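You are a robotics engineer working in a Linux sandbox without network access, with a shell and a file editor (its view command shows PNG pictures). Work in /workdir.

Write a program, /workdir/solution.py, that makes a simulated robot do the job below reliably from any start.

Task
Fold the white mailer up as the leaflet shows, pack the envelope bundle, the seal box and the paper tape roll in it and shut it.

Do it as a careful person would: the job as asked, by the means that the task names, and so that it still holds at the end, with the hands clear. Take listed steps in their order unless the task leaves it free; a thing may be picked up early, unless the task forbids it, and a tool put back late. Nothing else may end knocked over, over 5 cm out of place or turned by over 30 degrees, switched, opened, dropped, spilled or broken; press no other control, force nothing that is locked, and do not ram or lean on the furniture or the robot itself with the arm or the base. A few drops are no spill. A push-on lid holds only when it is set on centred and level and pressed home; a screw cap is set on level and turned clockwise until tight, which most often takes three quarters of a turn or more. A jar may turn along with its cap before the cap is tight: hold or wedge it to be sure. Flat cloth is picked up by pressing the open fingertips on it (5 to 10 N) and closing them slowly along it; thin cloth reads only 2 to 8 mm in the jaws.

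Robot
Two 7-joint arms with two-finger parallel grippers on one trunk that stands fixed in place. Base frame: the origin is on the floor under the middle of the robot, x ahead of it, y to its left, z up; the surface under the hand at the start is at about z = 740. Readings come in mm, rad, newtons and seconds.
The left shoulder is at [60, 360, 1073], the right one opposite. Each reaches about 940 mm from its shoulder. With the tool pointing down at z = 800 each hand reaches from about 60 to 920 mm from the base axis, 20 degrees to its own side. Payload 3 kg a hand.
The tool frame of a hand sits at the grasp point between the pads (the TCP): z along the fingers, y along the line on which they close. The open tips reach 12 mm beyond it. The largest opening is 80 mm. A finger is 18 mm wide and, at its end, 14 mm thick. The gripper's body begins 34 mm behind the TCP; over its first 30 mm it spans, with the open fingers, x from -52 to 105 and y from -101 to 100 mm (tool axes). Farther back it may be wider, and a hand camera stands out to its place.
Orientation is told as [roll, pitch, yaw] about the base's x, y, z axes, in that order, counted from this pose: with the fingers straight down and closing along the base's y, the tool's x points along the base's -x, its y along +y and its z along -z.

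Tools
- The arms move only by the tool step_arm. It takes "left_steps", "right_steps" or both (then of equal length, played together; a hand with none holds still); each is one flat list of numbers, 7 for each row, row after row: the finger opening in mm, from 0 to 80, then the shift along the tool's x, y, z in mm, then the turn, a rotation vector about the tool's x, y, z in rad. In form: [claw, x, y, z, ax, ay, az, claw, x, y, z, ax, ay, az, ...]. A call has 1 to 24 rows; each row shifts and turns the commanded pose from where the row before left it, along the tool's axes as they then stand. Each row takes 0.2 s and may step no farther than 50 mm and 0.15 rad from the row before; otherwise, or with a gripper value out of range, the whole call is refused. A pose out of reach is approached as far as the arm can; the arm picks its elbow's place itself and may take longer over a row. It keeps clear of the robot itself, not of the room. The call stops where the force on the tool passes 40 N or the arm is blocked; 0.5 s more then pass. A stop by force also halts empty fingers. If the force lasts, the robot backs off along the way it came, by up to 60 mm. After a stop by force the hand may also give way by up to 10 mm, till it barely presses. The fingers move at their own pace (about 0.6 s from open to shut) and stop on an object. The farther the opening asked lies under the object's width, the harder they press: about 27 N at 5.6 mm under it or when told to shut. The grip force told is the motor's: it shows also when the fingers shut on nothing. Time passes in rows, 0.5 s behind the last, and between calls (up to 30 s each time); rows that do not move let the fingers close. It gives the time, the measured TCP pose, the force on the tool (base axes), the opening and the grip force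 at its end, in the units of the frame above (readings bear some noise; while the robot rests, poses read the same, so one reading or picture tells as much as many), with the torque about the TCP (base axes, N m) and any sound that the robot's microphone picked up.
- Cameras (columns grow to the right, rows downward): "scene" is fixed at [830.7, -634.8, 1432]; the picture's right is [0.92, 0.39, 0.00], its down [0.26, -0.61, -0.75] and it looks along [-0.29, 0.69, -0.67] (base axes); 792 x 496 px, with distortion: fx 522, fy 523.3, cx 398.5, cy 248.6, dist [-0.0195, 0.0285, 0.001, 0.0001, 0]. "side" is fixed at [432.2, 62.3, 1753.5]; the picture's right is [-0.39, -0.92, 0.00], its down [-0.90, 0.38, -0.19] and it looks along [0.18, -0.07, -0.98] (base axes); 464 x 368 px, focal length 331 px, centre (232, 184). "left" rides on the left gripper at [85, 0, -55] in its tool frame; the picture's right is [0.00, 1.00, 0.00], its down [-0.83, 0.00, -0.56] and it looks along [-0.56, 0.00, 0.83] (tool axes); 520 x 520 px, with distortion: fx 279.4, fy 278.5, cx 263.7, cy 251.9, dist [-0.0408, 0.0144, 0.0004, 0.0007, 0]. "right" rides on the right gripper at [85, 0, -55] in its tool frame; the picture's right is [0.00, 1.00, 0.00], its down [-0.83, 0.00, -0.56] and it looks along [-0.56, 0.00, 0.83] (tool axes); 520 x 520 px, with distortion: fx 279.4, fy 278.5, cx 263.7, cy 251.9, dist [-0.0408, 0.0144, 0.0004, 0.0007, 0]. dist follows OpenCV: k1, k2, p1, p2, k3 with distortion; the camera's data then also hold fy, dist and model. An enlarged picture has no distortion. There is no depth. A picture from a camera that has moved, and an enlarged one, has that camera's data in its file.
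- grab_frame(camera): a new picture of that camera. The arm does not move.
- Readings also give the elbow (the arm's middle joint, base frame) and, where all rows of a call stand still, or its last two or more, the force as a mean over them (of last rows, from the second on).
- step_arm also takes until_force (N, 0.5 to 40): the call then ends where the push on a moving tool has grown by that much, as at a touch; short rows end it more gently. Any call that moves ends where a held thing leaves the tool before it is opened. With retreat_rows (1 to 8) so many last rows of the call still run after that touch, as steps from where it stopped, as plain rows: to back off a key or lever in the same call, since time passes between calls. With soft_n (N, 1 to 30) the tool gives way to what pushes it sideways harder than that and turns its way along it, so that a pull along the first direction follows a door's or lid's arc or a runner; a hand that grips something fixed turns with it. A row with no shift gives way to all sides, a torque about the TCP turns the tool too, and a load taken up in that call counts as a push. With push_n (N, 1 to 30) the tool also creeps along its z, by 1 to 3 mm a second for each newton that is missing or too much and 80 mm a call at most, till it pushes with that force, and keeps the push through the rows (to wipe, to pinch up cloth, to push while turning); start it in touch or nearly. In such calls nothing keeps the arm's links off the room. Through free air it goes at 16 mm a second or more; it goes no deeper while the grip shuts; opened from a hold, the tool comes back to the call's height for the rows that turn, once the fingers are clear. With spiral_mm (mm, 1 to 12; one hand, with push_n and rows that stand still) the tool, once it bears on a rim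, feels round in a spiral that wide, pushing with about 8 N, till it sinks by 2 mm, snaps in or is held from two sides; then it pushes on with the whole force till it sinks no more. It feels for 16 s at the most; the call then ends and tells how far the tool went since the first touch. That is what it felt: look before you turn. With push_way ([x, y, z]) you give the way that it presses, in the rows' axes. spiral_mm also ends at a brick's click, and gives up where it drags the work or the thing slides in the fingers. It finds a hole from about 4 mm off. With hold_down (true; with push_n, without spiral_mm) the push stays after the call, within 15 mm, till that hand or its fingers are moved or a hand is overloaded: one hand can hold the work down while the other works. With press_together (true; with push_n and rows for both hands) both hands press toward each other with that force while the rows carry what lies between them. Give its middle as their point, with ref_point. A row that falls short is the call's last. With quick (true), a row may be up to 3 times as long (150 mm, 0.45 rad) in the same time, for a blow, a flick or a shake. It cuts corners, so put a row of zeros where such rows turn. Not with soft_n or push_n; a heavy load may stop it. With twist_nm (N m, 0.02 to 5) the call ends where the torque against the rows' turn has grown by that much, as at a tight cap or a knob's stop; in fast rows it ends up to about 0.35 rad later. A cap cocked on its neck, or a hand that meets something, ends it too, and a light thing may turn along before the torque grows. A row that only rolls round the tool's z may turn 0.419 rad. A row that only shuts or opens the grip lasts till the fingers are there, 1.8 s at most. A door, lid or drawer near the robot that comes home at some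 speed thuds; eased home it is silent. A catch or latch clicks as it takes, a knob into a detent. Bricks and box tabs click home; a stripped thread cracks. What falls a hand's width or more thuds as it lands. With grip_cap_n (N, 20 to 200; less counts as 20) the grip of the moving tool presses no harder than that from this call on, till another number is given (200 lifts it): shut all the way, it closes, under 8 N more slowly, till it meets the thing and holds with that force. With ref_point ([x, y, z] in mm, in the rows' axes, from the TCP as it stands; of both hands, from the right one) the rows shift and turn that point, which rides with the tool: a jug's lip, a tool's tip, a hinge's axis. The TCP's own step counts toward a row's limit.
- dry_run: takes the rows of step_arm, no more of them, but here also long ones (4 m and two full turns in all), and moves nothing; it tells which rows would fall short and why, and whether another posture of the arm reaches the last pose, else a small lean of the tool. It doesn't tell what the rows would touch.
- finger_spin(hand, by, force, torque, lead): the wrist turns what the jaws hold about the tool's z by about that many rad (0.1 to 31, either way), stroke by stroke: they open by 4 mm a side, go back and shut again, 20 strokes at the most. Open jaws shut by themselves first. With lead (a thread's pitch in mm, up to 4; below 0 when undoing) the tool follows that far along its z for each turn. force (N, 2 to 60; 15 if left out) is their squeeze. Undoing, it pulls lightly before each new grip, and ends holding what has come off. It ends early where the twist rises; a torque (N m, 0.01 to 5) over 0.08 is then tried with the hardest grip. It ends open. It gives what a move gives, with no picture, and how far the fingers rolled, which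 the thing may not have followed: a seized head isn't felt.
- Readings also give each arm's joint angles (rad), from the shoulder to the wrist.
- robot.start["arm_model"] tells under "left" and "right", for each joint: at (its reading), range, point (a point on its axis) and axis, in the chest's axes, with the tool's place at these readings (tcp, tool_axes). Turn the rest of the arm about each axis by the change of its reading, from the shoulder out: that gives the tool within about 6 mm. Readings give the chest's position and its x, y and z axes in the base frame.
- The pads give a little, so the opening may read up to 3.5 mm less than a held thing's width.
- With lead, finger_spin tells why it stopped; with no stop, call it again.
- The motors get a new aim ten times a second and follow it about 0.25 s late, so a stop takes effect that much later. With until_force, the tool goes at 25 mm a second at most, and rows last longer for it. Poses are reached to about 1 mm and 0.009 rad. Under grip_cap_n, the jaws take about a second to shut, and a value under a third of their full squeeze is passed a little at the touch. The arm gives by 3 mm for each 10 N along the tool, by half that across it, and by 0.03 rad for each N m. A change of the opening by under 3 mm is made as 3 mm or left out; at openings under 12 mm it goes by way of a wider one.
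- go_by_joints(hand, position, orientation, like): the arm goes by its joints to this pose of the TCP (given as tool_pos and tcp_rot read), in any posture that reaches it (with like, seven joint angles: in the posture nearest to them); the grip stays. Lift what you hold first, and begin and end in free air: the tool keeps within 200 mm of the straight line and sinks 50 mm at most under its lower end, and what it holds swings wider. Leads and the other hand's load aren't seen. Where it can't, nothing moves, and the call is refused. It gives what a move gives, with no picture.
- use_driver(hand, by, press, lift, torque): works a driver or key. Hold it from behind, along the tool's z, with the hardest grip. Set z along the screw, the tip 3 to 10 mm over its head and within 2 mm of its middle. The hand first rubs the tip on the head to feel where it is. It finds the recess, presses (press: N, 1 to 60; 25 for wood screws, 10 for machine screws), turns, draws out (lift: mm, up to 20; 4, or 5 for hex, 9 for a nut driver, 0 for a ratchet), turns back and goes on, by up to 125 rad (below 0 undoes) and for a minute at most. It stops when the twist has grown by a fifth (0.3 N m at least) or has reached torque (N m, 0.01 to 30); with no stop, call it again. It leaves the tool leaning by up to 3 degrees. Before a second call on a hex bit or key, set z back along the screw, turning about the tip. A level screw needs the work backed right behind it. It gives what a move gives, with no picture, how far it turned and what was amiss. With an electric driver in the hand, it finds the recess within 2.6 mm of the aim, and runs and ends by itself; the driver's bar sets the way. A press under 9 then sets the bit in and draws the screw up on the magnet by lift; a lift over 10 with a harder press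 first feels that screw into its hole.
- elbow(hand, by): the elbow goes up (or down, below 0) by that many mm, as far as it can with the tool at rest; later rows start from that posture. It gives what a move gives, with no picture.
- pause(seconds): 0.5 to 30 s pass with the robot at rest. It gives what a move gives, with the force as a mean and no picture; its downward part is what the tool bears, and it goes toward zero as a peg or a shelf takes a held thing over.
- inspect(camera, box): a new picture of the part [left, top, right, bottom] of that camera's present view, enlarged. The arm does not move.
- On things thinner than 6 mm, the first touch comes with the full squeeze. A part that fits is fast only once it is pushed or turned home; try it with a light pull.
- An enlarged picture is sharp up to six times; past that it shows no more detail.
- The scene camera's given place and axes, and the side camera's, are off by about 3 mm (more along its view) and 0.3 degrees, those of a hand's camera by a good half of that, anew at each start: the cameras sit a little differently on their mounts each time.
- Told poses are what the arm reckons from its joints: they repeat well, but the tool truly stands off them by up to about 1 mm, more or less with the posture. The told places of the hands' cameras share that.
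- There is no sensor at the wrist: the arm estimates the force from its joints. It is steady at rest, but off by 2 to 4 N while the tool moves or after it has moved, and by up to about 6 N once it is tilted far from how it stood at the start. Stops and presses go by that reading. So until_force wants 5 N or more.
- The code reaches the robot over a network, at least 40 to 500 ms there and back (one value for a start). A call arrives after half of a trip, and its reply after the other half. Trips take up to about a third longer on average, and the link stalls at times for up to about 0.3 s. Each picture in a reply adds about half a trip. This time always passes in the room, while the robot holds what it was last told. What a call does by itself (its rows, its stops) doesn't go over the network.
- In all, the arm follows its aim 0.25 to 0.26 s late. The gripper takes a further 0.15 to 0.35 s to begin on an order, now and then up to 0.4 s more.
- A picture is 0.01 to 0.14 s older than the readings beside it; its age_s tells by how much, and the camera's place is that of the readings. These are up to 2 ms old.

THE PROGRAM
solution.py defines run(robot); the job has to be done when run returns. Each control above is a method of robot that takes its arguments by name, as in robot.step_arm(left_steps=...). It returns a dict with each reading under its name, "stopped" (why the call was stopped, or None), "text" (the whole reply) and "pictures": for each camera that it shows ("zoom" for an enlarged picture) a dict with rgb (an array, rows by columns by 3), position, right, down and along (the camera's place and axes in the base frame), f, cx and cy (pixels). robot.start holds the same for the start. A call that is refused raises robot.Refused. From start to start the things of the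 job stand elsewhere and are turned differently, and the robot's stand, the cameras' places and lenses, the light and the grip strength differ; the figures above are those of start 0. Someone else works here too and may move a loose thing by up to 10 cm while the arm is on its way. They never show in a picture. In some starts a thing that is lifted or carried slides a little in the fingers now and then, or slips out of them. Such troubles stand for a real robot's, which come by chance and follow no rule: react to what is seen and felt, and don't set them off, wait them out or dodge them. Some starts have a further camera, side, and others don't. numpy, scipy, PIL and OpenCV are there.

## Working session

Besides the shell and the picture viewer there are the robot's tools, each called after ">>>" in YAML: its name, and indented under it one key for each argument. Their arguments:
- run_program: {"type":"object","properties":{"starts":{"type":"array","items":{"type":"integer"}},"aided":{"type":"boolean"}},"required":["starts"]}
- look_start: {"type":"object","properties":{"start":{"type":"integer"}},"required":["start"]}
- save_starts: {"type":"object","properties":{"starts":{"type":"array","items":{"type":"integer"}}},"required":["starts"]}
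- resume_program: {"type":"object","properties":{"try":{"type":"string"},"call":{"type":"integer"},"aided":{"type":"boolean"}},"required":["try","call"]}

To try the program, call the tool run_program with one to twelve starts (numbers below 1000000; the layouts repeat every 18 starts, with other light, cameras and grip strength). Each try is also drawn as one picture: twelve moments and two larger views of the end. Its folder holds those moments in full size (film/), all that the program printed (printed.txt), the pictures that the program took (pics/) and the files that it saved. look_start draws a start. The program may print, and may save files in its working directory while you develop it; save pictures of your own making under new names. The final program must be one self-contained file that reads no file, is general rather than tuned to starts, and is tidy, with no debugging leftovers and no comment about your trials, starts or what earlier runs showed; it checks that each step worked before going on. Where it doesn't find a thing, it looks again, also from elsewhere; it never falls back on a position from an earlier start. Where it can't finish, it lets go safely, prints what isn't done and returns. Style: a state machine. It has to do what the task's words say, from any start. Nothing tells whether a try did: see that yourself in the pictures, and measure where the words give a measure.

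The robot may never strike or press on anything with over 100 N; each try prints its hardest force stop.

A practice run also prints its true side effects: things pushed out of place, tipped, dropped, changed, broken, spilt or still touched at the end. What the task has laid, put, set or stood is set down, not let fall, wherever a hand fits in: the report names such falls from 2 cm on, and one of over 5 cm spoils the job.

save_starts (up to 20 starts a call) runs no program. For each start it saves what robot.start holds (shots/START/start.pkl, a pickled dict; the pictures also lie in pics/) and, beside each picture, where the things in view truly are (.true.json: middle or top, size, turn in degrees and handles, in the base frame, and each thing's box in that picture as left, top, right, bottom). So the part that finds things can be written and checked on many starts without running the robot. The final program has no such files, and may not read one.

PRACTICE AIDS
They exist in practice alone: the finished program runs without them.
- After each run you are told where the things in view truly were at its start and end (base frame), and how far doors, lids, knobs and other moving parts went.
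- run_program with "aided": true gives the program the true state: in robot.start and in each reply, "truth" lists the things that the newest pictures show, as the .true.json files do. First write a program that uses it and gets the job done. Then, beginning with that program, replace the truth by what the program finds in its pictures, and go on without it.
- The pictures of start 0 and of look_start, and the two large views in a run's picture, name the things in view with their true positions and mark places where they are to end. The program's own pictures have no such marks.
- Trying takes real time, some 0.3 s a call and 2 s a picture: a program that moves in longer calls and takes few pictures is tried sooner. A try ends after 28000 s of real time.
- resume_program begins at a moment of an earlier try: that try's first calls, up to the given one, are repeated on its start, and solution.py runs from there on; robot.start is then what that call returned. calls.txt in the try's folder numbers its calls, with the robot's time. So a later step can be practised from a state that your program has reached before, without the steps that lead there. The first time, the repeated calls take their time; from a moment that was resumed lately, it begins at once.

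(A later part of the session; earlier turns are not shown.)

```bash
cd /workdir; cat src/a_base.py src/b_model.py
```

```text
"""Fold the white mailer, pack the three things in it and shut it."""
import re
from collections import Counter, namedtuple

import cv2
import numpy as np
from scipy.optimize import least_squares
from scipy.spatial.distance import cdist
from scipy.spatial.transform import Rotation

EX, EY, EZ = np.eye(3)
HANDS = ('left', 'right')
OUTWARD = {'left': 1, 'right': -1}
TABLE = 740.0       # nominal height of the table top; the hands feel the exact one
OVER_ALL = 260.0    # at this height a hand clears the standing lid
TIP = 11.5          # from the TCP to the end of a finger
FINGER = 13.5       # a fingertip's thickness; it is 2 * HALF wide
HALF = 9.0
DOWN = np.diag([-1.0, 1.0, -1.0])


class Trouble(Exception):
    """A step did not go as planned."""


# ---------------------------------------------------------------- geometry

def vec(*values):
    return np.array(values, float)


def unit(vectors):
    return vectors / (np.linalg.norm(vectors, axis=-1, keepdims=True) + 1e-9)


def cos(degrees):
    return np.cos(np.radians(degrees))


def sin(degrees):
    return np.sin(np.radians(degrees))


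def wrap(degrees):
    return (degrees + 180) % 360 - 180


def rot(axis, degrees):
    return Rotation.from_rotvec(np.asarray(axis, float) * np.radians(degrees)).as_matrix()


def rotvec(R):
    return Rotation.from_matrix(R).as_rotvec()


def bearing(direction):
    return np.degrees(np.arctan2(direction[1], direction[0]))


def attitude(heading, lean=0.0, roll=0.0):
    """Tool axes: fingers down, the camera's side toward `heading`; the hand then leans that
    way by `lean`, and sideways by `roll` (toward the tool's +y)."""
    return rot(EZ, heading - 180) @ rot(EY, -lean) @ rot(EX, -roll) @ DOWN


class Pose(namedtuple('Pose', 'p R opening')):
    """Place and axes of a TCP, with the opening of the jaws."""

    def shifted(self, by):
        return self._replace(p=self.p + by)

    def opened(self, opening):
        return self._replace(opening=opening)

    def toward(self, other, share):
        turn = Rotation.from_rotvec(rotvec(self.R.T @ other.R) * share).as_matrix()
        return Pose(self.p + (other.p - self.p) * share, self.R @ turn, other.opening)


class Frame:
    """A frame that lies on the table: u along its yaw, v to the left of that, z up."""

    def __init__(self, x, y, yaw):
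        self.origin = vec(x, y, TABLE)
        self.yaw = yaw
        self.R = rot(EZ, yaw)

    def place(self, points):
        return np.asarray(points, float) @ self.R.T + self.origin

    def local(self, points):
        return (np.asarray(points, float) - self.origin) @ self.R

    def pose(self, point, R, opening, part=(0, 0, 0)):
        """The pose that puts `part` of the hand (tool axes) at `point` of this frame."""
        return Pose(self.place(vec(*point) - R @ vec(*part)), self.R @ R, opening)

    def near(self, other, distance, turn):
        return np.linalg.norm(self.origin - other.origin) < distance and abs(wrap(self.yaw - other.yaw)) < turn

    def toward(self, other, share):
        x, y, _ = self.origin + (other.origin - self.origin) * share
        return Frame(x, y, self.yaw + wrap(other.yaw - self.yaw) * share)


# ---------------------------------------------------------------- the arms

SHOULDERS = {'left': vec(60, 360), 'right': vec(60, -360)}
ARM_REACH = 780.0   # from the shoulder, seen from above, with the fingers pointing down
ELBOW_OUT = 64.0    # with its elbow swung out so far, a wrist stays well bent and away from the other arm


def overreach(hand, points):
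    return np.maximum(0, np.linalg.norm(points[..., :2] - SHOULDERS[hand], axis=-1) - ARM_REACH)


def arm_at(model, angles):
    """The TCP's place, the tool's turn and the elbow's swing to the left, at these joint angles."""
    R, shift, joints = np.eye(3), np.zeros(3), []
    for axis, point, at, angle in zip(model['axis'], model['point'], model['at'], angles):
        joints.append(R @ point + shift)
        turned = R @ rot(axis, np.degrees(angle - at))
        R, shift = turned, shift + (R - turned) @ point
    upper_arm, line = joints[3] - joints[0], unit(joints[4] - joints[0])
    up = unit(EZ - line * line[2])
    return R @ model['tcp'] + shift, R, bearing((upper_arm @ up, upper_arm @ np.cross(up, line)))


class Arms:
    """Turns lists of poses into step_arm calls and keeps track of where the hands are told to be."""

    def __init__(self, robot):
        self.robot = robot
        self.reply = robot.start
        self.clicks = 0
        self.aim = {hand: self.measured(hand) for hand in HANDS}

    def call(self, name, **arguments):
        try:
            reply = getattr(self.robot, name)(**arguments)
        except self.robot.Refused as refusal:
            raise Trouble(f'{name} was refused: {refusal}')
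        if 'left_tool_pos' in reply:
            self.reply = reply
        self.clicks += any('click' in line for line in reply['text'].splitlines() if line.startswith('heard'))
        return reply

    def measured(self, hand):
        R = Rotation.from_euler('xyz', self.reply[hand + '_tcp_rot']).as_matrix() @ DOWN
        return Pose(vec(*self.reply[hand + '_tool_pos']), R, float(np.clip(self.reply[hand + '_opening'], 0, 80)))

    def force(self, hand):
        return vec(*self.reply[hand + '_wrist_force'])

    def sync(self, hand):
        self.aim[hand] = self.measured(hand).opened(self.aim[hand].opening)

    def _rows(self, hand, way, step, turn):
        rows, last = [], self.aim[hand]
        for pose in way:
            shift, angle = np.linalg.norm(pose.p - last.p), np.linalg.norm(rotvec(last.R.T @ pose.R))
            count = max(1, int(np.ceil(max(shift / step, angle / turn) - 1e-6)))
            rows += [last.toward(pose, (i + 1) / count) for i in range(count)]
            last = pose
        return rows

    def _steps(self, hand, rows):
        steps, last = [], self.aim[hand]
        for pose in rows:
            steps += [pose.opening, *last.R.T @ (pose.p - last.p), *rotvec(last.R.T @ pose.R)]
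            last = pose
        return [float(value) for value in steps]

    def play(self, ways, step=40.0, turn=0.14, **options):
        """Play the ways (hand -> poses) until a stop; returns its reason and the rows left over."""
        rows = {hand: self._rows(hand, way, step, turn) for hand, way in ways.items()}
        count = max(map(len, rows.values()))
        rows = {hand: way + way[-1:] * (count - len(way)) for hand, way in rows.items()}
        for first in range(0, count, 24):
            part = {hand: way[first:first + 24] for hand, way in rows.items()}
            steps = {hand + '_steps': self._steps(hand, way) for hand, way in part.items()}
            reply = self.call('step_arm', **steps, **options)
            if reply['stopped']:
                found = re.search(r'row (\d+)', reply['stopped'])
                at = min(first + (int(found.group(1)) - 1 if found else 0), count - 1)
                for hand, way in rows.items():
                    self.aim[hand] = self.measured(hand).opened(way[at].opening)
                return reply['stopped'], {hand: way[at:] for hand, way in rows.items()}
            for hand in part:
                self.aim[hand] = part[hand][-1]
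        return None, None

    def together(self, ways, step=40.0, turn=0.14, jolts=1, **options):
        """Play the ways to their end. So many force stops are taken for jolts; more mean an obstacle."""
        for _ in range(12):
            stop, ways = self.play(ways, step, turn, **options)
            if not stop:
                return
            jolts -= 'left the tool' not in stop
            if jolts < 0:
                break
        raise Trouble('a hand is blocked')

    def move(self, hand, *way, **options):
        self.together({hand: list(way)}, **options)

    def settle(self, hands):
        """In free air: check that the hands got where they were sent, and reckon on from there."""
        misses = [np.linalg.norm(self.measured(hand).p - self.aim[hand].p) for hand in hands]
        for hand in hands:
            self.sync(hand)
        if max(misses) > 15:
            raise Trouble('a place is out of reach')

    def heading(self, hand, R):
        """The camera's bearing, counted within the range that this wrist can roll through."""
        lowest = 95 if hand == 'right' else -95
        return (bearing(R[:, 0]) - lowest) % 360 + lowest

    def travel(self, goals, height=250.0):
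        """Go up to `height` over the table, across, and down to the goals (hand -> pose)."""
        stages = [{}, {}, {}]
        for hand, goal in goals.items():
            start = self.aim[hand]
            level = np.clip(max(start.p[2], goal.p[2]), TABLE + height, TABLE + max(height, OVER_ALL))
            top0, top1 = (pose.shifted(EZ * max(0, level - pose.p[2])) for pose in (start, goal))
            h0, h1 = self.heading(hand, start.R), self.heading(hand, goal.R)
            plain0, plain1 = top0._replace(R=rot(EZ, -h0) @ start.R), top1._replace(R=rot(EZ, -h1) @ goal.R)
            across = []
            for share in (0.25, 0.5, 0.75, 1):
                pose = plain0.toward(plain1, share)
                across.append(pose._replace(R=rot(EZ, h0 + (h1 - h0) * share) @ pose.R))
            for stage, way in zip(stages, ([top0], across, [goal])):
                stage[hand] = way
        ways = {hand: [] for hand in goals}
        for stage in stages:
            rows = {}
            for hand, way in stage.items():
                kept, self.aim[hand] = self.aim[hand], (ways[hand] or [self.aim[hand]])[-1]
                rows[hand] = self._rows(hand, way, 45.0, 0.14)
                self.aim[hand] = kept
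            count = max(map(len, rows.values()))
            for hand in rows:
                ways[hand] += rows[hand] + rows[hand][-1:] * (count - len(rows[hand]))
        self.together({hand: way + way[-1:] * 3 for hand, way in ways.items()}, step=46.0, turn=0.145)
        self.settle(goals)
        self.together({hand: [goal] for hand, goal in goals.items()})

    def set_elbow(self, hand, swing):
        """High in free air: swing the elbow out by this angle from straight up."""
        model, now = self.robot.start['arm_model'][hand], vec(*self.reply[hand + '_joint angles'])
        place, R, _ = arm_at(model, now)

        def errors(angles):
            new_place, new_R, new_swing = arm_at(model, angles)
            return [*new_place - place, *200 * rotvec(R.T @ new_R), 3 * (OUTWARD[hand] * new_swing - swing)]

        guess = vec(-1.2, 1, 1.7, 2.2, -0.8, 1.3, -0.3) if swing else vec(0.3, 0, 0, 2.2, 0, 1, -0.5)
        like = least_squares(errors, guess, bounds=np.transpose(model['range'])).x
        if np.abs(like - now).max() > 0.2:
            self.call('go_by_joints', hand=hand, position=self.reply[hand + '_tool_pos'],
                      orientation=self.reply[hand + '_tcp_rot'], like=like.tolist())
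            self.sync(hand)

    def grip(self, hand, opening, **options):
        self.move(hand, self.aim[hand].opened(opening), **options)

    def wait(self, seconds):
        self.call('pause', seconds=seconds)

    def touch(self, hand, way, reach=12.0):
        """Feel along `way` until something is met; returns the pose of the touch, or None."""
        stop, _ = self.play({hand: [self.aim[hand].shifted(way * reach)]}, step=1.5, until_force=6)
        if not stop:
            return None
        touched = self.aim[hand]
        self.play({hand: [touched.shifted(-way * 5)]})
        self.sync(hand)
        return touched

    def press(self, hand, newtons=23):
        """Press straight down with this hand and keep pressing."""
        for _ in range(4):
            pose = self.aim[hand]
            stop, _ = self.play({hand: [pose] * 3}, push_n=newtons, hold_down=True, push_way=(-pose.R[2]).tolist())
            self.sync(hand)
            if not stop and self.force(hand)[2] > newtons / 2:
                return
        raise Trouble('the holding hand does not bear on the card')

    def lift_off(self, hand):
        """End a press."""
        clear = self.aim[hand].shifted(EZ * 40)
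        for _ in range(2):
            stop, _ = self.play({hand: [clear]})
            self.sync(hand)
            if not stop:
                break


# ---------------------------------------------------------------- the mailer's measures (mm)

CARD = 2.3
HALF_LENGTH, HALF_DEPTH = 83.3, 51.5    # the floor, to its creases
FRONT_HEIGHT, BACK_HEIGHT = 63.5, 63.1
LID_CHAIN = 219.5                       # back wall, lid and tuck end to end
SIDE_CHAIN = 131.2                      # outer wall, rim and inner wall end to end
SIDE_HALF = 53.0
EAR_TIP = 127.3
PIVOT = vec(0, 43, 0)                   # about this point the flat blank turns in the least room
INNER, RIM = 76.5, 64.15                # where a finished side has the crease of its inner wall
WING_HINGE = 72.0
LID = 99.6


def on_tuck(lid, tuck, reach, off=0.0):
    """v and z of a point `reach` along the tuck and `off` outside it; the lid's angle counts from upright."""
    return (vec(HALF_DEPTH, BACK_HEIGHT + CARD / 2) + LID * vec(-sin(lid), cos(lid))
            + reach * vec(-sin(lid + tuck), cos(lid + tuck)) + off * vec(cos(lid + tuck), sin(lid + tuck)))


def rectangle(width, length):
    return tuple((u * width / 2, v * length / 2) for u, v in ((1, 1), (-1, 1), (-1, -1), (1, -1)))


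def circle(diameter):
    return tuple((diameter / 2 * cos(angle), diameter / 2 * sin(angle)) for angle in range(0, 360, 15))


# A thing is gripped `reach` from its middle, which keeps the hand away from the lid, and laid with its middle
# `seat` behind that of the floor. `mark` is the part of its top that lacks its colour.
Thing = namedtuple('Thing', 'name colour height reach seat outline mark')
THINGS = (Thing('envelope bundle', 'brown', 17, 14, 4.5, rectangle(56, 87), rectangle(56, 28)),
          Thing('seal box', 'red', 16, 9, -6, rectangle(40, 52), rectangle(1, 1)),
          Thing('paper tape roll', 'blue', 16, 8, -6, circle(46), circle(27)))

# A panel of the flat blank. It turns about `axis` through `hinge`; a positive fold lifts it inward.
Panel = namedtuple('Panel', 'parent hinge axis outline')
SIDES = {1: 'right', -1: 'left'}


def cut_pattern():
    def arc(u, v, radius, start, end):
        return [(u + radius * cos(angle), v + radius * sin(angle)) for angle in np.linspace(start, end, 7)]

    def across(parent, v, way, half):
        return Panel(parent, (0, v), (way, 0), half + [(-u, v) for u, v in half[::-1]])

    panels = {'floor': across(None, 0, 0, [(83.3, -51.5), (83.3, 51.5)]),
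              'front wall': across('floor', -51.5, -1, [(79.9, -51.5), (79.9, -114.8)] + arc(0, -114.8, 11, 0, 80)),
              'back wall': across('floor', 51.5, 1, [(79.9, 51.5), (79.9, 114.6)]),
              'lid': across('back wall', 114.6, 1, [(72, 114.6), (72, 214.2)]),
              'tuck': across('lid', 214.2, 1, [(67.5, 214.2)] + arc(45.5, 249, 22, 0, 90))}
    ear = [(79.9, 55.3), (123.3, 55.3), (127.3, 58.8), (127.3, 97), (101.9, 111.3), (79.9, 112.8)]
    wing = [(72, 118), (82, 119.5), (95, 125), (107, 134), (116.5, 144.5), (123, 155.5), (126, 165), (126, 188.5),
            (72, 207.8)]
    inner = [(153.1, 49), (214.3, 45.6), (214.3, 9.5), (217, 9.5)]
    for side, word in SIDES.items():
        for name, parent, outline in (
                ('front ear', 'front wall', [(u, -v) for u, v in ear]),
                ('back ear', 'back wall', ear),
                ('outer wall', 'floor', [(83.3, 53), (146.3, 53), (146.3, -53), (83.3, -53)]),
                ('rim', word + ' outer wall', [(146.3, 53), (153.1, 53), (153.1, -53), (146.3, -53)]),
                ('inner wall', word + ' rim', inner + [(u, -v) for u, v in inner[::-1]]),
                ('wing', 'lid', wing)):
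            outline = [(side * u, v) for u, v in outline]
            panels[f'{word} {name}'] = Panel(parent, (outline[0][0], 0), (0, -side), outline)
    return panels


PANELS = cut_pattern()


def panel_raster():
    """The number of the panel (from 1) at each half millimetre of the flat blank, 0 beside it."""
    raster = np.zeros((1201, 1201), np.uint8)
    for number, panel in enumerate(PANELS.values(), 1):
        cv2.fillPoly(raster, [np.round(vec(*panel.outline) * 2 + 600).astype(np.int32)], number)
    return raster


RASTER = panel_raster()


def panel_at(points):
    cells = np.clip(points[..., :2] * 2 + 600.5, 0, 1200).astype(int)
    return RASTER[cells[..., 1], cells[..., 0]]


def edge_samples(spacing=6.0):
    """Points along the panels' edges: their panel, place, outward direction, and whether the edge is a cut one."""
    samples = []
    for index, panel in enumerate(PANELS.values()):
        corners = vec(*[(u, v, 0) for u, v in panel.outline])
        for start, end in zip(corners, np.roll(corners, -1, 0)):
            length = np.linalg.norm(end - start)
            outward = np.cross(end - start, EZ) / length
            outward *= 1 if panel_at((start + end) / 2 - outward) == index + 1 else -1
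            count = int(length / spacing + 0.5)
            samples += [(index, start + (end - start) * (i + 0.5) / count, outward) for i in range(count)]
    panel, place, outward = map(np.array, zip(*samples))
    return panel, place, outward, panel_at(place + outward) == 0


EDGE_PANEL, EDGE_PLACE, EDGE_OUTWARD, EDGE_CUT = edge_samples()


class Mailer(Frame):
    """Where the mailer lies and how far each panel is folded (degrees)."""

    def __init__(self, x, y, yaw, folds=None):
        super().__init__(x, y, yaw)
        self.folds = dict.fromkeys(PANELS, 0.0) | (folds or {})

    def at(self, frame):
        return Mailer(*frame.origin[:2], frame.yaw, self.folds)

    def folded(self, folds):
        return Mailer(*self.origin[:2], self.yaw, self.folds | folds)

    def panel_frames(self):
        """For each panel, the turn and shift that take its middle plane from the flat blank into the room."""
        frames = {None: (self.R, self.origin + EZ * CARD / 2)}
        for name, panel in PANELS.items():
            R, shift = frames[panel.parent]
            if self.folds[name]:
                hinge, turned = vec(*panel.hinge, 0), R @ rot((*panel.axis, 0), self.folds[name])
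                R, shift = turned, shift + (R - turned) @ hinge
            frames[name] = R, shift
        return [np.array(part) for part in zip(*[frames[name] for name in PANELS])]

    def outlines(self):
        return [vec(*panel.outline) @ R[:, :2].T + shift
                for panel, R, shift in zip(PANELS.values(), *self.panel_frames())]

    def height(self, name):
        """How far the highest corner of a panel is lifted."""
        return self.outlines()[list(PANELS).index(name)][:, 2].max() - TABLE - CARD / 2

    def edges(self):
        """The edge samples in the room: places, outward directions and their panels' normals."""
        R, shift = (part[EDGE_PANEL] for part in self.panel_frames())
        return np.einsum('nij,nj->ni', R, EDGE_PLACE) + shift, np.einsum('nij,nj->ni', R, EDGE_OUTWARD), R[:, :, 2]

    def first_hit(self, eye, points):
        """How far toward each point a ray from `eye` gets before it meets card, as a share of the way."""
        nearest = np.full(points.shape[:-1], np.inf)
        for number, (R, shift) in enumerate(zip(*self.panel_frames()), 1):
            start, rays = (eye - shift) @ R, (points - eye) @ R
            share = -start[2] / np.where(rays[..., 2] == 0, 1e-9, rays[..., 2])
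            hit = (share > 0) & (share < nearest) & (panel_at(start + rays * share[..., None]) == number)
            nearest[hit] = share[hit]
        return nearest
```

```bash
cd /workdir; cat src/d_ops.py
```

```text
# ---------------------------------------------------------------- hand work on the mailer
# Poses are given in the mailer's frame: origin in the middle of its floor, v toward the lid.
# Headings: FRONT and BACK are -v and +v; a side is +1 or -1 along u.

FRONT, BACK = -90, 90
LEAD = (-HALF, 0, TIP)      # the fingertips' lower edge that faces away from the camera
HEEL = (HALF, 0, TIP)       # the one on the camera's side


def side_heading(side):
    return 0 if side > 0 else 180


def in_corner(box, corner, gap, z=0.0):
    """Shut fingertips in the inside corner between an ear and a side."""
    R = attitude(180)
    clear = [HALF * abs(axis @ R[:, 0]) + FINGER * abs(axis @ R[:, 1]) + gap for axis in box.R.T[:2]]
    return Pose(box.place((corner[0] * (EAR_TIP + clear[0]), corner[1] * (SIDE_HALF + clear[1]), z + TIP)), R, 0)


def about_pivot(pivot, yaw):
    return Frame(*(pivot - rot(EZ, yaw) @ PIVOT)[:2], yaw)


def slide_way(box, goal, step, turn):
    """The blank goes straight to where it has room, and turns there."""
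    start, end, by = box.place(PIVOT), goal.place(PIVOT), wrap(goal.yaw - box.yaw)
    pivots = np.linspace(start, end, 2 + int(np.linalg.norm(end - start) / step))
    return ([about_pivot(pivot, box.yaw) for pivot in pivots]
            + [about_pivot(end, box.yaw + angle) for angle in np.linspace(0, by, 2 + int(abs(by) / turn))])


def floor_hold(box, v, heading, lean):
    return box.pose((0, v, CARD + 4), attitude(heading, lean), 80, HEEL)


def side_hold(box, side):
    return box.pose((side * 180, 0, CARD + 4), attitude(side_heading(side), 18), 70, HEEL)


def wall_pinch(box, grip, opening, wall=89.0, over=0.0):
    """Astride the front wall at `grip`, a pair of u and the hand's lean away from the middle."""
    u, lean = grip
    tilt = rot(EX, 90 - wall)
    point = vec(u, -HALF_DEPTH, CARD / 2) + tilt @ vec(0, 0, 45 + over)
    return box.pose(point, tilt @ attitude(side_heading(u), lean), opening)


def end_grip(side):
    return side * 54, 20


def middle_grip(side):
    return side * 40, -12


def flap_push(box, u, way, length, angle, lean, lap=0.0, deep=11.0):
    """Behind a flap that is hinged on the floor's front (way -1) or back (+1) edge and stands at `angle`."""
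    R = attitude(way * BACK, lean)
    along, outer = vec(0, way * cos(angle), sin(angle)), vec(0, way * sin(angle), -cos(angle))
    edge = vec(u, way * HALF_DEPTH, 0) + CARD / 2 * (EZ + outer) + (length - lap) * along
    return box.pose(edge + deep * (R[:, 2] if angle + lean < 90 else -along), R, 6, LEAD)


def side_push(box, side, u, v, z, opening, roll=0.0, pad=False):
    """The inner finger's lower edge (its pad's, with `pad`) at this place, the jaws closing along u."""
    part = (0, side * (opening / 2 + (0 if pad else FINGER)), TIP)
    return box.pose((side * u, v, z), attitude(FRONT, 0, -side * roll), opening, part)


def astride(box, side, z, opening, roll=1.5):
    return box.pose((side * 80.2, -9, z), attitude(FRONT, 0, -side * roll), opening)


def ear_push(box, side, u, v, z, yaw, lean):
    return box.pose((side * u, v, z), attitude(FRONT + side * yaw, lean), 80, (0, side * (40 + FINGER / 2), TIP))


def lid_grip(box, side, place, roll, opening, ahead=0.0, tip=0.0):
    """The hand rolled toward the front; `place` is where its point `ahead` of the jaws' middle goes."""
    return box.pose((0, *place), attitude(side_heading(side), 0, side * roll), opening, (0, side * ahead, tip))


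def on_lid(box, side, lid, roll, opening):
    return lid_grip(box, side, on_tuck(lid, 0, -33, CARD / 2), roll, opening, -opening / 2, TIP)


# The way down of lid and tuck between the jaws: their two angles, the hand's roll and the slack of the jaws.
LID_WAY = [(12, 110, -15, 12), (25, 119, -5, 0), (55, 117, 20, 0), (66, 111, 20, 0)]

# The way of the inner fingertip round an ear's crease: u, v, z, yaw and lean of the hand.
FRONT_EAR_WAY = [(112, -84, 36, 0, 0), (113, -62, 36, 0, 0), (112, -46, 36, 0, 0), (108, -33, 36, 0, 0),
                 (99, -24, 36, 0, 0), (86, -20, 36, 0, 0), (72, -20, 36, 0, 0), (61, -24, 36, 0, 0),
                 (56, -27, 36, 0, 0)]
BACK_EAR_WAY = [(124, 84, 35, 62, 37), (121, 70, 35, 60, 37), (118, 57, 37, 50, 35), (116, 44, 37, 35, 35),
                (110, 31, 38, 18, 34), (99, 22, 39, 5, 32), (84, 18, 39, 0, 31), (68, 19, 39, 0, 30),
                (58, 25, 39, 0, 30), (54, 28, 39, 0, 30)]


class Folder:
    """The movements that fold the mailer. Each is told where the mailer lies."""

    def __init__(self, arms, confirm):
        self.arms = arms
        self.confirm = confirm      # checks with the hands that have come close that the mailer is still there

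    def feel_table(self, hand, pose):
        """`pose` has the fingertips on the nominal table; returns how much higher the real one is."""
        self.arms.move(hand, pose.shifted(EZ * 6), step=20)
        touched = self.arms.touch(hand, -EZ, 14)
        if touched is None or abs(touched.p[2] - pose.p[2]) > 5:
            raise Trouble('the table is not where it should be')
        return touched.p[2] - pose.p[2]

    # Sliding the flat blank: a fingertip in each of two opposite inside corners of its outline.

    def slide(self, box, goal, corners):
        arms = self.arms
        arms.travel({hand: in_corner(box, corners[hand], 7, 25) for hand in HANDS}, 120)
        self.confirm(box, HANDS)
        level = {hand: self.feel_table(hand, in_corner(box, corners[hand], 7)) + 0.8 for hand in HANDS}

        def both(frames, gap, up=0.0):
            return {hand: [in_corner(f, corners[hand], gap, level[hand] + up) for f in frames] for hand in HANDS}

        arms.together(both([box], 7))
        arms.together(both([box], 1.2), step=2)
        arms.together(both(slide_way(box, goal, 6, 2), 1.2), jolts=3)
        arms.together(both([goal], 5), step=3)
        arms.together(both([goal], 5, 40))

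    # A flat flap is started by friction: a fingertip presses on its cut edge and carries it up a little.

    def start_flap(self, hand, at, length, lap, top):
        """`at(distance from the hinge, height)` gives the pose. Leaves the fingertip on the table, before the edge."""
        level = self.feel_table(hand, at(length + 9, 0)) + 0.2

        def arc(angle, lap):
            return at((length - lap) * cos(angle), level + (length - lap) * sin(angle))

        self.arms.move(hand, arc(0, -9), arc(0, lap(0)), step=4)
        self.arms.move(hand, *[arc(angle, lap(angle)) for angle in np.linspace(0, top, 13)[1:]])
        self.arms.move(hand, arc(top, -12), arc(top / 2, -16), arc(2, -14), step=15)
        return level

    def come_to(self, box, holder, hold, hand, pose, height):
        self.arms.travel({holder: hold.shifted(EZ * 25), hand: pose}, height)
        self.confirm(box, HANDS)
        self.arms.move(holder, hold, step=15)

    def start_lid(self, box, holder, hand, firmer):
        def at(distance, height):
            return box.pose((0, HALF_DEPTH + distance, height), attitude(BACK), 30, LEAD)

        self.come_to(box, holder, floor_hold(box, -10, FRONT, 0), hand, at(LID_CHAIN + 9, 25), 120)
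        self.arms.press(holder)
        self.start_flap(hand, at, LID_CHAIN, lambda angle: 6 + firmer, 32)
        self.arms.lift_off(holder)

    def start_front(self, box, holder, hand, side, firmer):
        def at(distance, height):
            return box.pose((side * 36, -HALF_DEPTH - distance, height), attitude(FRONT), 6, LEAD)

        self.come_to(box, holder, floor_hold(box, 32, BACK, 12), hand, at(FRONT_HEIGHT + 9, 25), 120)
        self.arms.press(holder)
        self.start_flap(hand, at, FRONT_HEIGHT, lambda angle: 5.5 + firmer, 45)
        self.arms.lift_off(holder)

    def raise_back(self, box, holder, hand, side):
        """Carry the lid over by its tuck, then crease the back wall far beyond upright so that it stays up."""
        arms, u = self.arms, side * 30

        def tuck(angle):
            lean, lap = np.interp(angle, (25, 70), (0, 38)), np.interp(angle, (3, 25, 60), (4, 3.5, 2))
            return flap_push(box, u, 1, LID_CHAIN, angle, lean, lap, 10)

        def wall(angle):
            return flap_push(box, u, 1, BACK_HEIGHT, angle, np.interp(angle, (92, 130), (38, 28)))

        def behind(v, z, lean=38):
            return box.pose((u, v, z), attitude(BACK, lean), 6, LEAD)

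        outside = behind(HALF_DEPTH + LID_CHAIN + 11, 0, 0)
        self.come_to(box, holder, side_hold(box, side), hand, outside.shifted(EZ * 25), 120)
        level = self.feel_table(hand, outside) + 0.5
        arms.press(holder)
        arms.move(hand, outside.shifted(EZ * level), behind(HALF_DEPTH + LID_CHAIN - 4, level, 0), step=4)
        arms.move(hand, *map(tuck, np.linspace(4, 135, 46)))
        arms.wait(2)
        arms.move(hand, *map(tuck, np.linspace(130, 62, 10)), behind(150, 58), behind(85, 55))
        arms.move(hand, wall(92), step=8)
        arms.move(hand, *map(wall, np.linspace(95, 135, 8)), *map(wall, np.linspace(137, 156, 12)))
        arms.wait(12)
        arms.move(hand, *map(wall, np.linspace(150, 92, 8)), behind(130, 55), behind(200, 70, 20))
        arms.lift_off(holder)

    def raise_front(self, box, holder, hand, side):
        arms, u = self.arms, side * 36

        def wall(angle):
            lean = np.interp(angle, (40, 90, 130), (0, 22, 33))
            return flap_push(box, u, -1, FRONT_HEIGHT, angle, lean, np.interp(angle, (16, 55), (4, 0)))

        outside = box.pose((u, -HALF_DEPTH - FRONT_HEIGHT - 11, 0), attitude(FRONT), 6, LEAD)
        self.come_to(box, holder, side_hold(box, side), hand, outside.shifted(EZ * 25), 250)
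        level = self.feel_table(hand, outside) + 0.5
        arms.press(holder)
        arms.move(hand, outside.shifted(EZ * level), wall(16), step=4)
        arms.move(hand, *map(wall, np.linspace(19, 135, 27)), *map(wall, np.linspace(137, 146, 8)))
        arms.wait(12)
        arms.move(hand, *map(wall, np.linspace(140, 65, 8)))
        arms.lift_off(holder)

    def pinch_front(self, box, hand, grip):
        """Hold the mailer by its front wall. The hand's body also keeps the lid from nodding forward."""
        arms = self.arms
        arms.travel({hand: wall_pinch(box, grip, 50, 76, 50)})
        self.confirm(box, [hand])
        arms.move(hand, wall_pinch(box, grip, 50, 76), wall_pinch(box, grip, 20), step=15, turn=0.06)
        arms.grip(hand, 0)
        if not 1 < arms.measured(hand).opening < 5:
            raise Trouble('the front wall is not between the fingers')

    def let_go_front(self, hand, grip):
        held, plain = self.arms.aim[hand], wall_pinch(Frame(0, 0, 0), grip, 0)
        turn = held.R @ plain.R.T
        box = Frame(*(held.p - turn @ plain.p)[:2], bearing(turn[:, 0]))
        self.arms.grip(hand, 50)
        self.arms.move(hand, wall_pinch(box, grip, 50, 76), wall_pinch(box, grip, 50, 76, 50), turn=0.08)

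    def carry(self, box, goal, hand, grip):
        frames = [box.toward(goal, share) for share in np.linspace(0, 1, 20)]
        self.arms.move(hand, *[wall_pinch(f, grip, 0).shifted(EZ * 2) for f in frames], wall_pinch(goal, grip, 0))

    def fold_ear(self, box, hand, side, way):
        """Crease an ear far inward, so that it springs back to a right angle."""
        poses = [ear_push(box, side, *point) for point in way]
        if way is BACK_EAR_WAY:
            approach = [ear_push(box, side, 165, v, *way[0][2:]) for v in (20, way[0][1])]
        else:
            approach = [poses[0].shifted(EZ * 45)]
        self.arms.travel({hand: approach[0]}, 130)
        self.arms.move(hand, *approach, poses[0], step=20)
        self.arms.move(hand, *poses, step=9, turn=0.12)
        self.arms.wait(3)
        self.arms.move(hand, *poses[:3:-1], poses[4].shifted(box.R @ vec(0, -12 * (way is BACK_EAR_WAY), 45)), step=14)

    def start_side(self, box, hand, side, firmer):
        def at(distance, height):
            return side_push(box, side, HALF_LENGTH + distance, -34, height, 0)

        self.arms.travel({hand: at(SIDE_CHAIN + 9, 25)}, 130)
        return self.start_flap(hand, at, SIDE_CHAIN, lambda angle: 5 + firmer + angle / 9, 38)

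    def roll_side(self, box, hand, side, level):
        """Carry the side up by its tab and over the ears, until both its walls lie between the jaws."""
        arms = self.arms

        def at(u, z, opening=0, roll=0.0, pad=False):
            return side_push(box, side, u, -9, z, opening, roll, pad)

        def rising(angle):
            radius = np.interp(angle, (0, 90), (132, 126))
            opening = np.interp(angle, (64, 90), (0, 80))
            return at(HALF_LENGTH + radius * cos(angle), max(level, radius * sin(angle) - 9), opening)

        def over(angle):
            radius = np.interp(angle, (90, 180), (53, 50))
            u = np.interp(angle, (90, 180), (84, 77)) + radius * cos(angle)
            return at(u, 65 + radius * sin(angle), 80, np.interp(angle, (110, 170), (0, 15)))

        arms.travel({hand: at(231, 25)}, 130)
        arms.move(hand, at(231, level + 0.5), step=10)
        arms.move(hand, at(216, level + 0.5), step=4)
        arms.move(hand, *map(rising, [*range(4, 64, 4), *range(64, 91, 2)]))
        arms.move(hand, *map(over, range(95, 166, 5)))
        arms.move(hand, self.inner_wall(box, side, 178, 80), step=4)
        arms.move(hand, *[self.inner_wall(box, side, 180, opening) for opening in (72, 64, 56)],
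                  *[self.inner_wall(box, side, angle) for angle in range(180, 271, 5)])

    def catch_side(self, box, hand, side):
        """Roll up a side that has sprung half open: the outer finger sets it upright, the inner one comes over it."""
        def at(angle, opening=80, roll=30):
            point = side * (HALF_LENGTH + 52 * cos(angle) + 1.9 * sin(angle)), -9, 52 * sin(angle)
            return box.pose(point, attitude(FRONT, 0, -side * roll), opening, (0, -side * opening / 2, TIP))

        outside = at(41).shifted(box.R[:, 0] * side * 25)
        self.arms.travel({hand: outside.shifted(EZ * 50)}, 150)
        self.arms.move(hand, outside, step=15)
        self.arms.move(hand, *map(at, np.linspace(41, 90, 12)), step=6)
        self.arms.move(hand, *[at(90, opening) for opening in (72, 64, 56, 50, 50)])
        self.arms.move(hand, *[self.inner_wall(box, side, angle) for angle in range(180, 271, 5)], turn=0.04)

    def lock_side(self, box, hand, side, clicks):
        """Squeeze the double wall and press its rim with the palm till the tab clicks into its slot,
        which makes more than `clicks`; says if it did."""
        arms = self.arms

        def go(roll, *stations):
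            arms.move(hand, *[astride(box, side, z, opening, roll) for z, opening in stations], step=3)

        def squeeze():
            """Work the inner wall in until only its tab is left to go."""
            for z in (46, 49, 52) * 3:
                go(1.5, (z, 13), (z, 6), (z, 6))
                if not 12 < arms.measured(hand).opening < 26:
                    break
            return 7.3 < arms.measured(hand).opening < 13.5

        def press(roll):
            """Under the palm, the squeeze slides the tab over the floor to its slot."""
            go(roll, (35, 12), (28.5, 12), *[(28.5, 6)] * 3)
            go(roll, (25.5, 6), *[(25.5, 12)] * 3)

        for rolls in ((1.5, 0, 3.5, 0), (-1.5, 1.5, 3.5, 0), (1.5, 5, 0, -2.5)):
            if arms.clicks > clicks or not squeeze():
                break
            arms.grip(hand, 12)
            for roll in rolls:
                if arms.clicks == clicks:
                    press(roll)
        if arms.clicks > clicks:
            go(0, (34, 18), (34, 18), *[(25.5, 18)] * 3)
        go(1.5, (46, 18))
        arms.grip(hand, 60)
        arms.move(hand, astride(box, side, 105, 60).shifted(-11 * box.R[:, 1]))
        return arms.clicks > clicks

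    @staticmethod
    def inner_wall(box, side, angle, opening=None):
        """The inner finger on the inner wall, which points at `angle`; the outer one on the outer wall."""
        radius = np.interp(angle, (235, 270), (39, 30))     # rising, the finger helps the tab over the floor
        u = INNER + radius * cos(angle) - CARD / 2 * abs(sin(angle))
        z = RIM + radius * sin(angle) + CARD / 2 * abs(cos(angle))
        roll = np.interp(angle, (180, 235), (15, 0))
        return side_push(box, side, u, -9, z, opening or (85.2 - u) / cos(roll), roll, True)

    def right_lid(self, box, hand, side):
        """Bend the nodding lid so far back that it springs to upright, with its wing out of the second side's way."""
        def at(lid, reach=36.0):
            pose = lid_grip(box, side, on_tuck(lid, 0, reach, -CARD / 2), 0, 80, 40, TIP)
            return pose.shifted(box.R[:, 0] * side * 25)

        self.arms.travel({hand: at(20, 80)}, 260)
        self.arms.move(hand, at(20), step=20)
        self.arms.move(hand, *map(at, range(16, -21, -4)))
        self.arms.wait(3)
        self.arms.move(hand, *map(at, range(-12, 13, 6)), at(12, 90))

    def fold_wing(self, box, hand, side):
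        """From the side: sweep the wing round with one finger and squeeze it flat against the lid."""
        arms, R = self.arms, attitude(side_heading(side), 70)

        def at(u, v, opening, pad=True):
            return box.pose((side * u, v, 122), R, opening, (-HALF, side * (opening / 2 + (0 if pad else FINGER)), TIP))

        def on_wing(angle):
            radius = 38 if angle < 90 else np.interp(angle, (90, 168), (24.5, 28))
            u = WING_HINGE + radius * cos(angle) + CARD / 2 * sin(angle)
            v = 51 - radius * sin(angle) + CARD / 2 * cos(angle)
            return at(u, v, 34 if angle < 90 else np.interp(angle, (90, 115, 150), (60.5, 54.5, 53)) - v, angle >= 90)

        outside = at(150, 68, 34, False)
        arms.travel({hand: outside}, 150)
        arms.move(hand, on_wing(-22), step=15)
        arms.move(hand, *map(on_wing, range(-12, 169, 6)), on_wing(168))
        arms.wait(3)
        arms.move(hand, *map(on_wing, range(156, 100, -12)), at(66, 22, 45), at(110, 22, 45), step=15)

    # The tuck and the lid are worked with the jaws closing along v and the camera away from the holder.

    def hold_rim(self, box, hand, side):
        """Two fingertips on the outer edge of a finished side, clear of the lid's way."""
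        pose = box.pose((side * 78, 0, RIM + CARD / 2 + 7), attitude(side_heading(side), 40), 60, LEAD)
        self.arms.travel({hand: pose.shifted(EZ * 25)}, 130)
        self.confirm(box, [hand])
        self.arms.move(hand, pose, step=15)
        self.arms.press(hand, 14)

    def bend_tuck(self, box, hand, side, lid):
        """Pinch the tuck and tip it forward."""
        def pinched(lid, tuck, opening, reach=36.0):
            return lid_grip(box, side, on_tuck(lid, tuck, reach), lid + tuck, opening)

        arms = self.arms
        arms.travel({hand: pinched(lid, 0, 70, 80)}, 260)
        arms.move(hand, pinched(lid, 0, 70), step=20)
        arms.grip(hand, 0)
        if not 1 < arms.measured(hand).opening < 5:
            raise Trouble('the tuck is not between the fingers')
        arms.move(hand, *[pinched(lid + (-47 - lid) * share, 107 * share, 0) for share in np.linspace(0, 1, 20)])
        arms.wait(4)
        arms.move(hand, *[pinched(-47 + 47 * share, 107 - 47 * share, 0) for share in np.linspace(0, 1, 10)])
        arms.move(hand, *[pinched(0, 60, 70)] * 3, pinched(0, 60, 70, 90))

    def shut_lid(self, box, hand, side, lid, tuck):
        """Press the tuck round with one finger, take tuck and lid between the jaws and lead them down."""
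        arms = self.arms

        def vee(lid, tuck, roll, slack):
            point = on_tuck(lid, tuck, 33, CARD / 2)
            span = ((vec(HALF_DEPTH, RIM) - point) @ vec(cos(lid), sin(lid)) + CARD / 2) / cos(lid - roll)
            opening = np.clip(span + slack, 0, 80)
            return lid_grip(box, side, point, roll, opening, opening / 2, TIP)

        roll = np.interp(lid, (0, 25, 55), (-25, -5, 20))
        stations = [(lid, tuck - 20, roll, 80), (lid, 90, roll, 40)]
        stations += [(max(lid, to), *rest) for to, *rest in LID_WAY if to > lid - 12]
        arms.travel({hand: vee(lid, tuck - 35, roll, 80).shifted(EZ * 20)}, 250)
        arms.move(hand, vee(*stations[0]), step=15)
        for start, end in zip(stations, stations[1:]):
            arms.move(hand, *[vee(*station) for station in np.linspace(start, end, 9)[1:]])
        arms.move(hand, *[on_lid(box, side, *station) for station in np.linspace((66, 20, 45), (69, 0, 60), 12)])
        self.press_lid(box, hand, side, 70)

    def press_lid(self, box, hand, side, lid):
        """With one fingertip, from this angle till it lies between the rims."""
        self.arms.move(hand, *[on_lid(box, side, angle, 0, 60) for angle in np.linspace(lid, 92, 12)])
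        self.arms.wait(3)
        self.arms.move(hand, on_lid(box, side, 92, 0, 60).shifted(EZ * 60), step=10)

    def press_lid_home(self, box, hand, side):
        """Shut a lid whose tuck is in already."""
        self.arms.travel({hand: on_lid(box, side, 55, 0, 60)})
        self.press_lid(box, hand, side, 55)


# How a thing is held: `frame` lies at its middle with the jaws closing along u, `reach` ahead of the fingers' heels.
Grasp = namedtuple('Grasp', 'frame width reach')


def grasp_pose(frame, v, height, opening):
    """The fingers' heels at `v`, holding a thing whose bottom is `height` over the table."""
    return frame.pose((0, v, height + 4.5), attitude(FRONT, 8), opening, HEEL)


class Packer:
    """The movements that carry the small things."""

    def __init__(self, arms, eyes):
        self.arms, self.eyes = arms, eyes
        self.gripped = None     # the hand's picture of the thing as it was taken

    def hover(self, hand, grasp):
        self.arms.travel({hand: grasp_pose(grasp.frame, -grasp.reach, 58, 80)}, 120)

    def drag(self, hand, thing, place, box, side):
        """Draw a thing away from the mailer's side, with the fingertips on its top."""
        u, v, _ = box.local(place.origin)
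        on_top = box.pose((u + side * 6, v, thing.height), attitude(side_heading(side), 28), 18, HEEL)
        self.arms.travel({hand: on_top.shifted(EZ * 8)}, 130)
        touched = self.arms.touch(hand, -EZ, 14)
        if touched:
            end = touched.shifted(box.R[:, 0] * (side * 225 - u) - EZ)
            self.arms.move(hand, touched.shifted(-EZ), end, end.shifted(EZ * 15), step=6)

    def pick(self, hand, grasp):
        arms, opening = self.arms, min(80, grasp.width + 26)

        def at(height, opening):
            return grasp_pose(grasp.frame, -grasp.reach, height, opening)

        arms.move(hand, at(58, opening), at(22, opening), step=20)
        stop, _ = arms.play({hand: [at(0, opening)]}, step=5, until_force=9)
        if stop:
            raise Trouble('a finger came down on something')
        arms.grip(hand, 0)
        self.gripped = self.eyes.snap(hand)
        arms.move(hand, at(28, 0), step=15)
        self.check(hand, grasp)

    def check(self, hand, grasp):
        if abs(self.arms.measured(hand).opening - grasp.width) > 6:
            raise Trouble('the jaws do not hold the thing')

    def sits_well(self, hand, grasp):
        self.check(hand, grasp)
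        return not has_slid(self.gripped, self.eyes.snap(hand))

    def lower(self, hand):
        """Straight down till the thing rests on something."""
        pose = self.arms.aim[hand]
        self.arms.play({hand: [pose.shifted(EZ * (TABLE + 17 - pose.p[2]))]}, step=5, until_force=9)

    def put_down(self, hand, grasp, frame):
        arms, opening = self.arms, min(80, grasp.width + 20)
        arms.travel({hand: grasp_pose(frame, -grasp.reach, 28, 0)}, 45)
        self.check(hand, grasp)
        arms.play({hand: [grasp_pose(frame, -grasp.reach, 0, 0)]}, step=5, until_force=9)
        arms.grip(hand, opening)
        arms.move(hand, grasp_pose(frame, -grasp.reach, 53, opening), step=25)

    def set_aside(self, hand, grasp, box, side):
        self.put_down(hand, grasp, Frame(*box.place((side * 230, -10, 0))[:2], box.yaw))

    def bring(self, hand, box, side):
        """Low over the table, wide round the wings, to the mailer's side."""
        arms = self.arms
        u, v, _ = box.local(arms.aim[hand].p)
        if v > -20 and side * u < 250:
            arms.move(hand, arms.aim[hand].shifted(box.R[:, 0] * (side * 250 - u)), step=25)
        arms.travel({hand: grasp_pose(box, -22, 28, 0).shifted(box.R[:, 0] * side * 250)}, 45)

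    def lay(self, hand, grasp, box, side, seat, height):
        """Over the rim well in front of the lid, and down onto what is packed so far, or till the palm meets the rims.
        A thing that comes to rest too high is taken back to the table."""
        arms, opening, v = self.arms, grasp.width + 10, seat - grasp.reach
        way = [grasp_pose(box, -22, z, 0).shifted(box.R[:, 0] * side * u) for u, z in ((140, 28), (125, 84), (0, 84))]
        arms.move(hand, *way, step=25)
        self.check(hand, grasp)
        laid = grasp_pose(box, v, max(height + 1, 16.5), 0)
        arms.play({hand: [grasp_pose(box, v - 3.5, 73, 0), laid]}, step=5, until_force=9)
        if arms.measured(hand).p[2] > laid.p[2] + 16:
            arms.move(hand, *way[::-1], step=25)
            self.set_aside(hand, grasp, box, side)
            raise Trouble('the thing does not go into the mailer')
        arms.grip(hand, opening)
        arms.move(hand, grasp_pose(box, v - 2, 48, opening), grasp_pose(box, -22, 88, opening), step=25)
```

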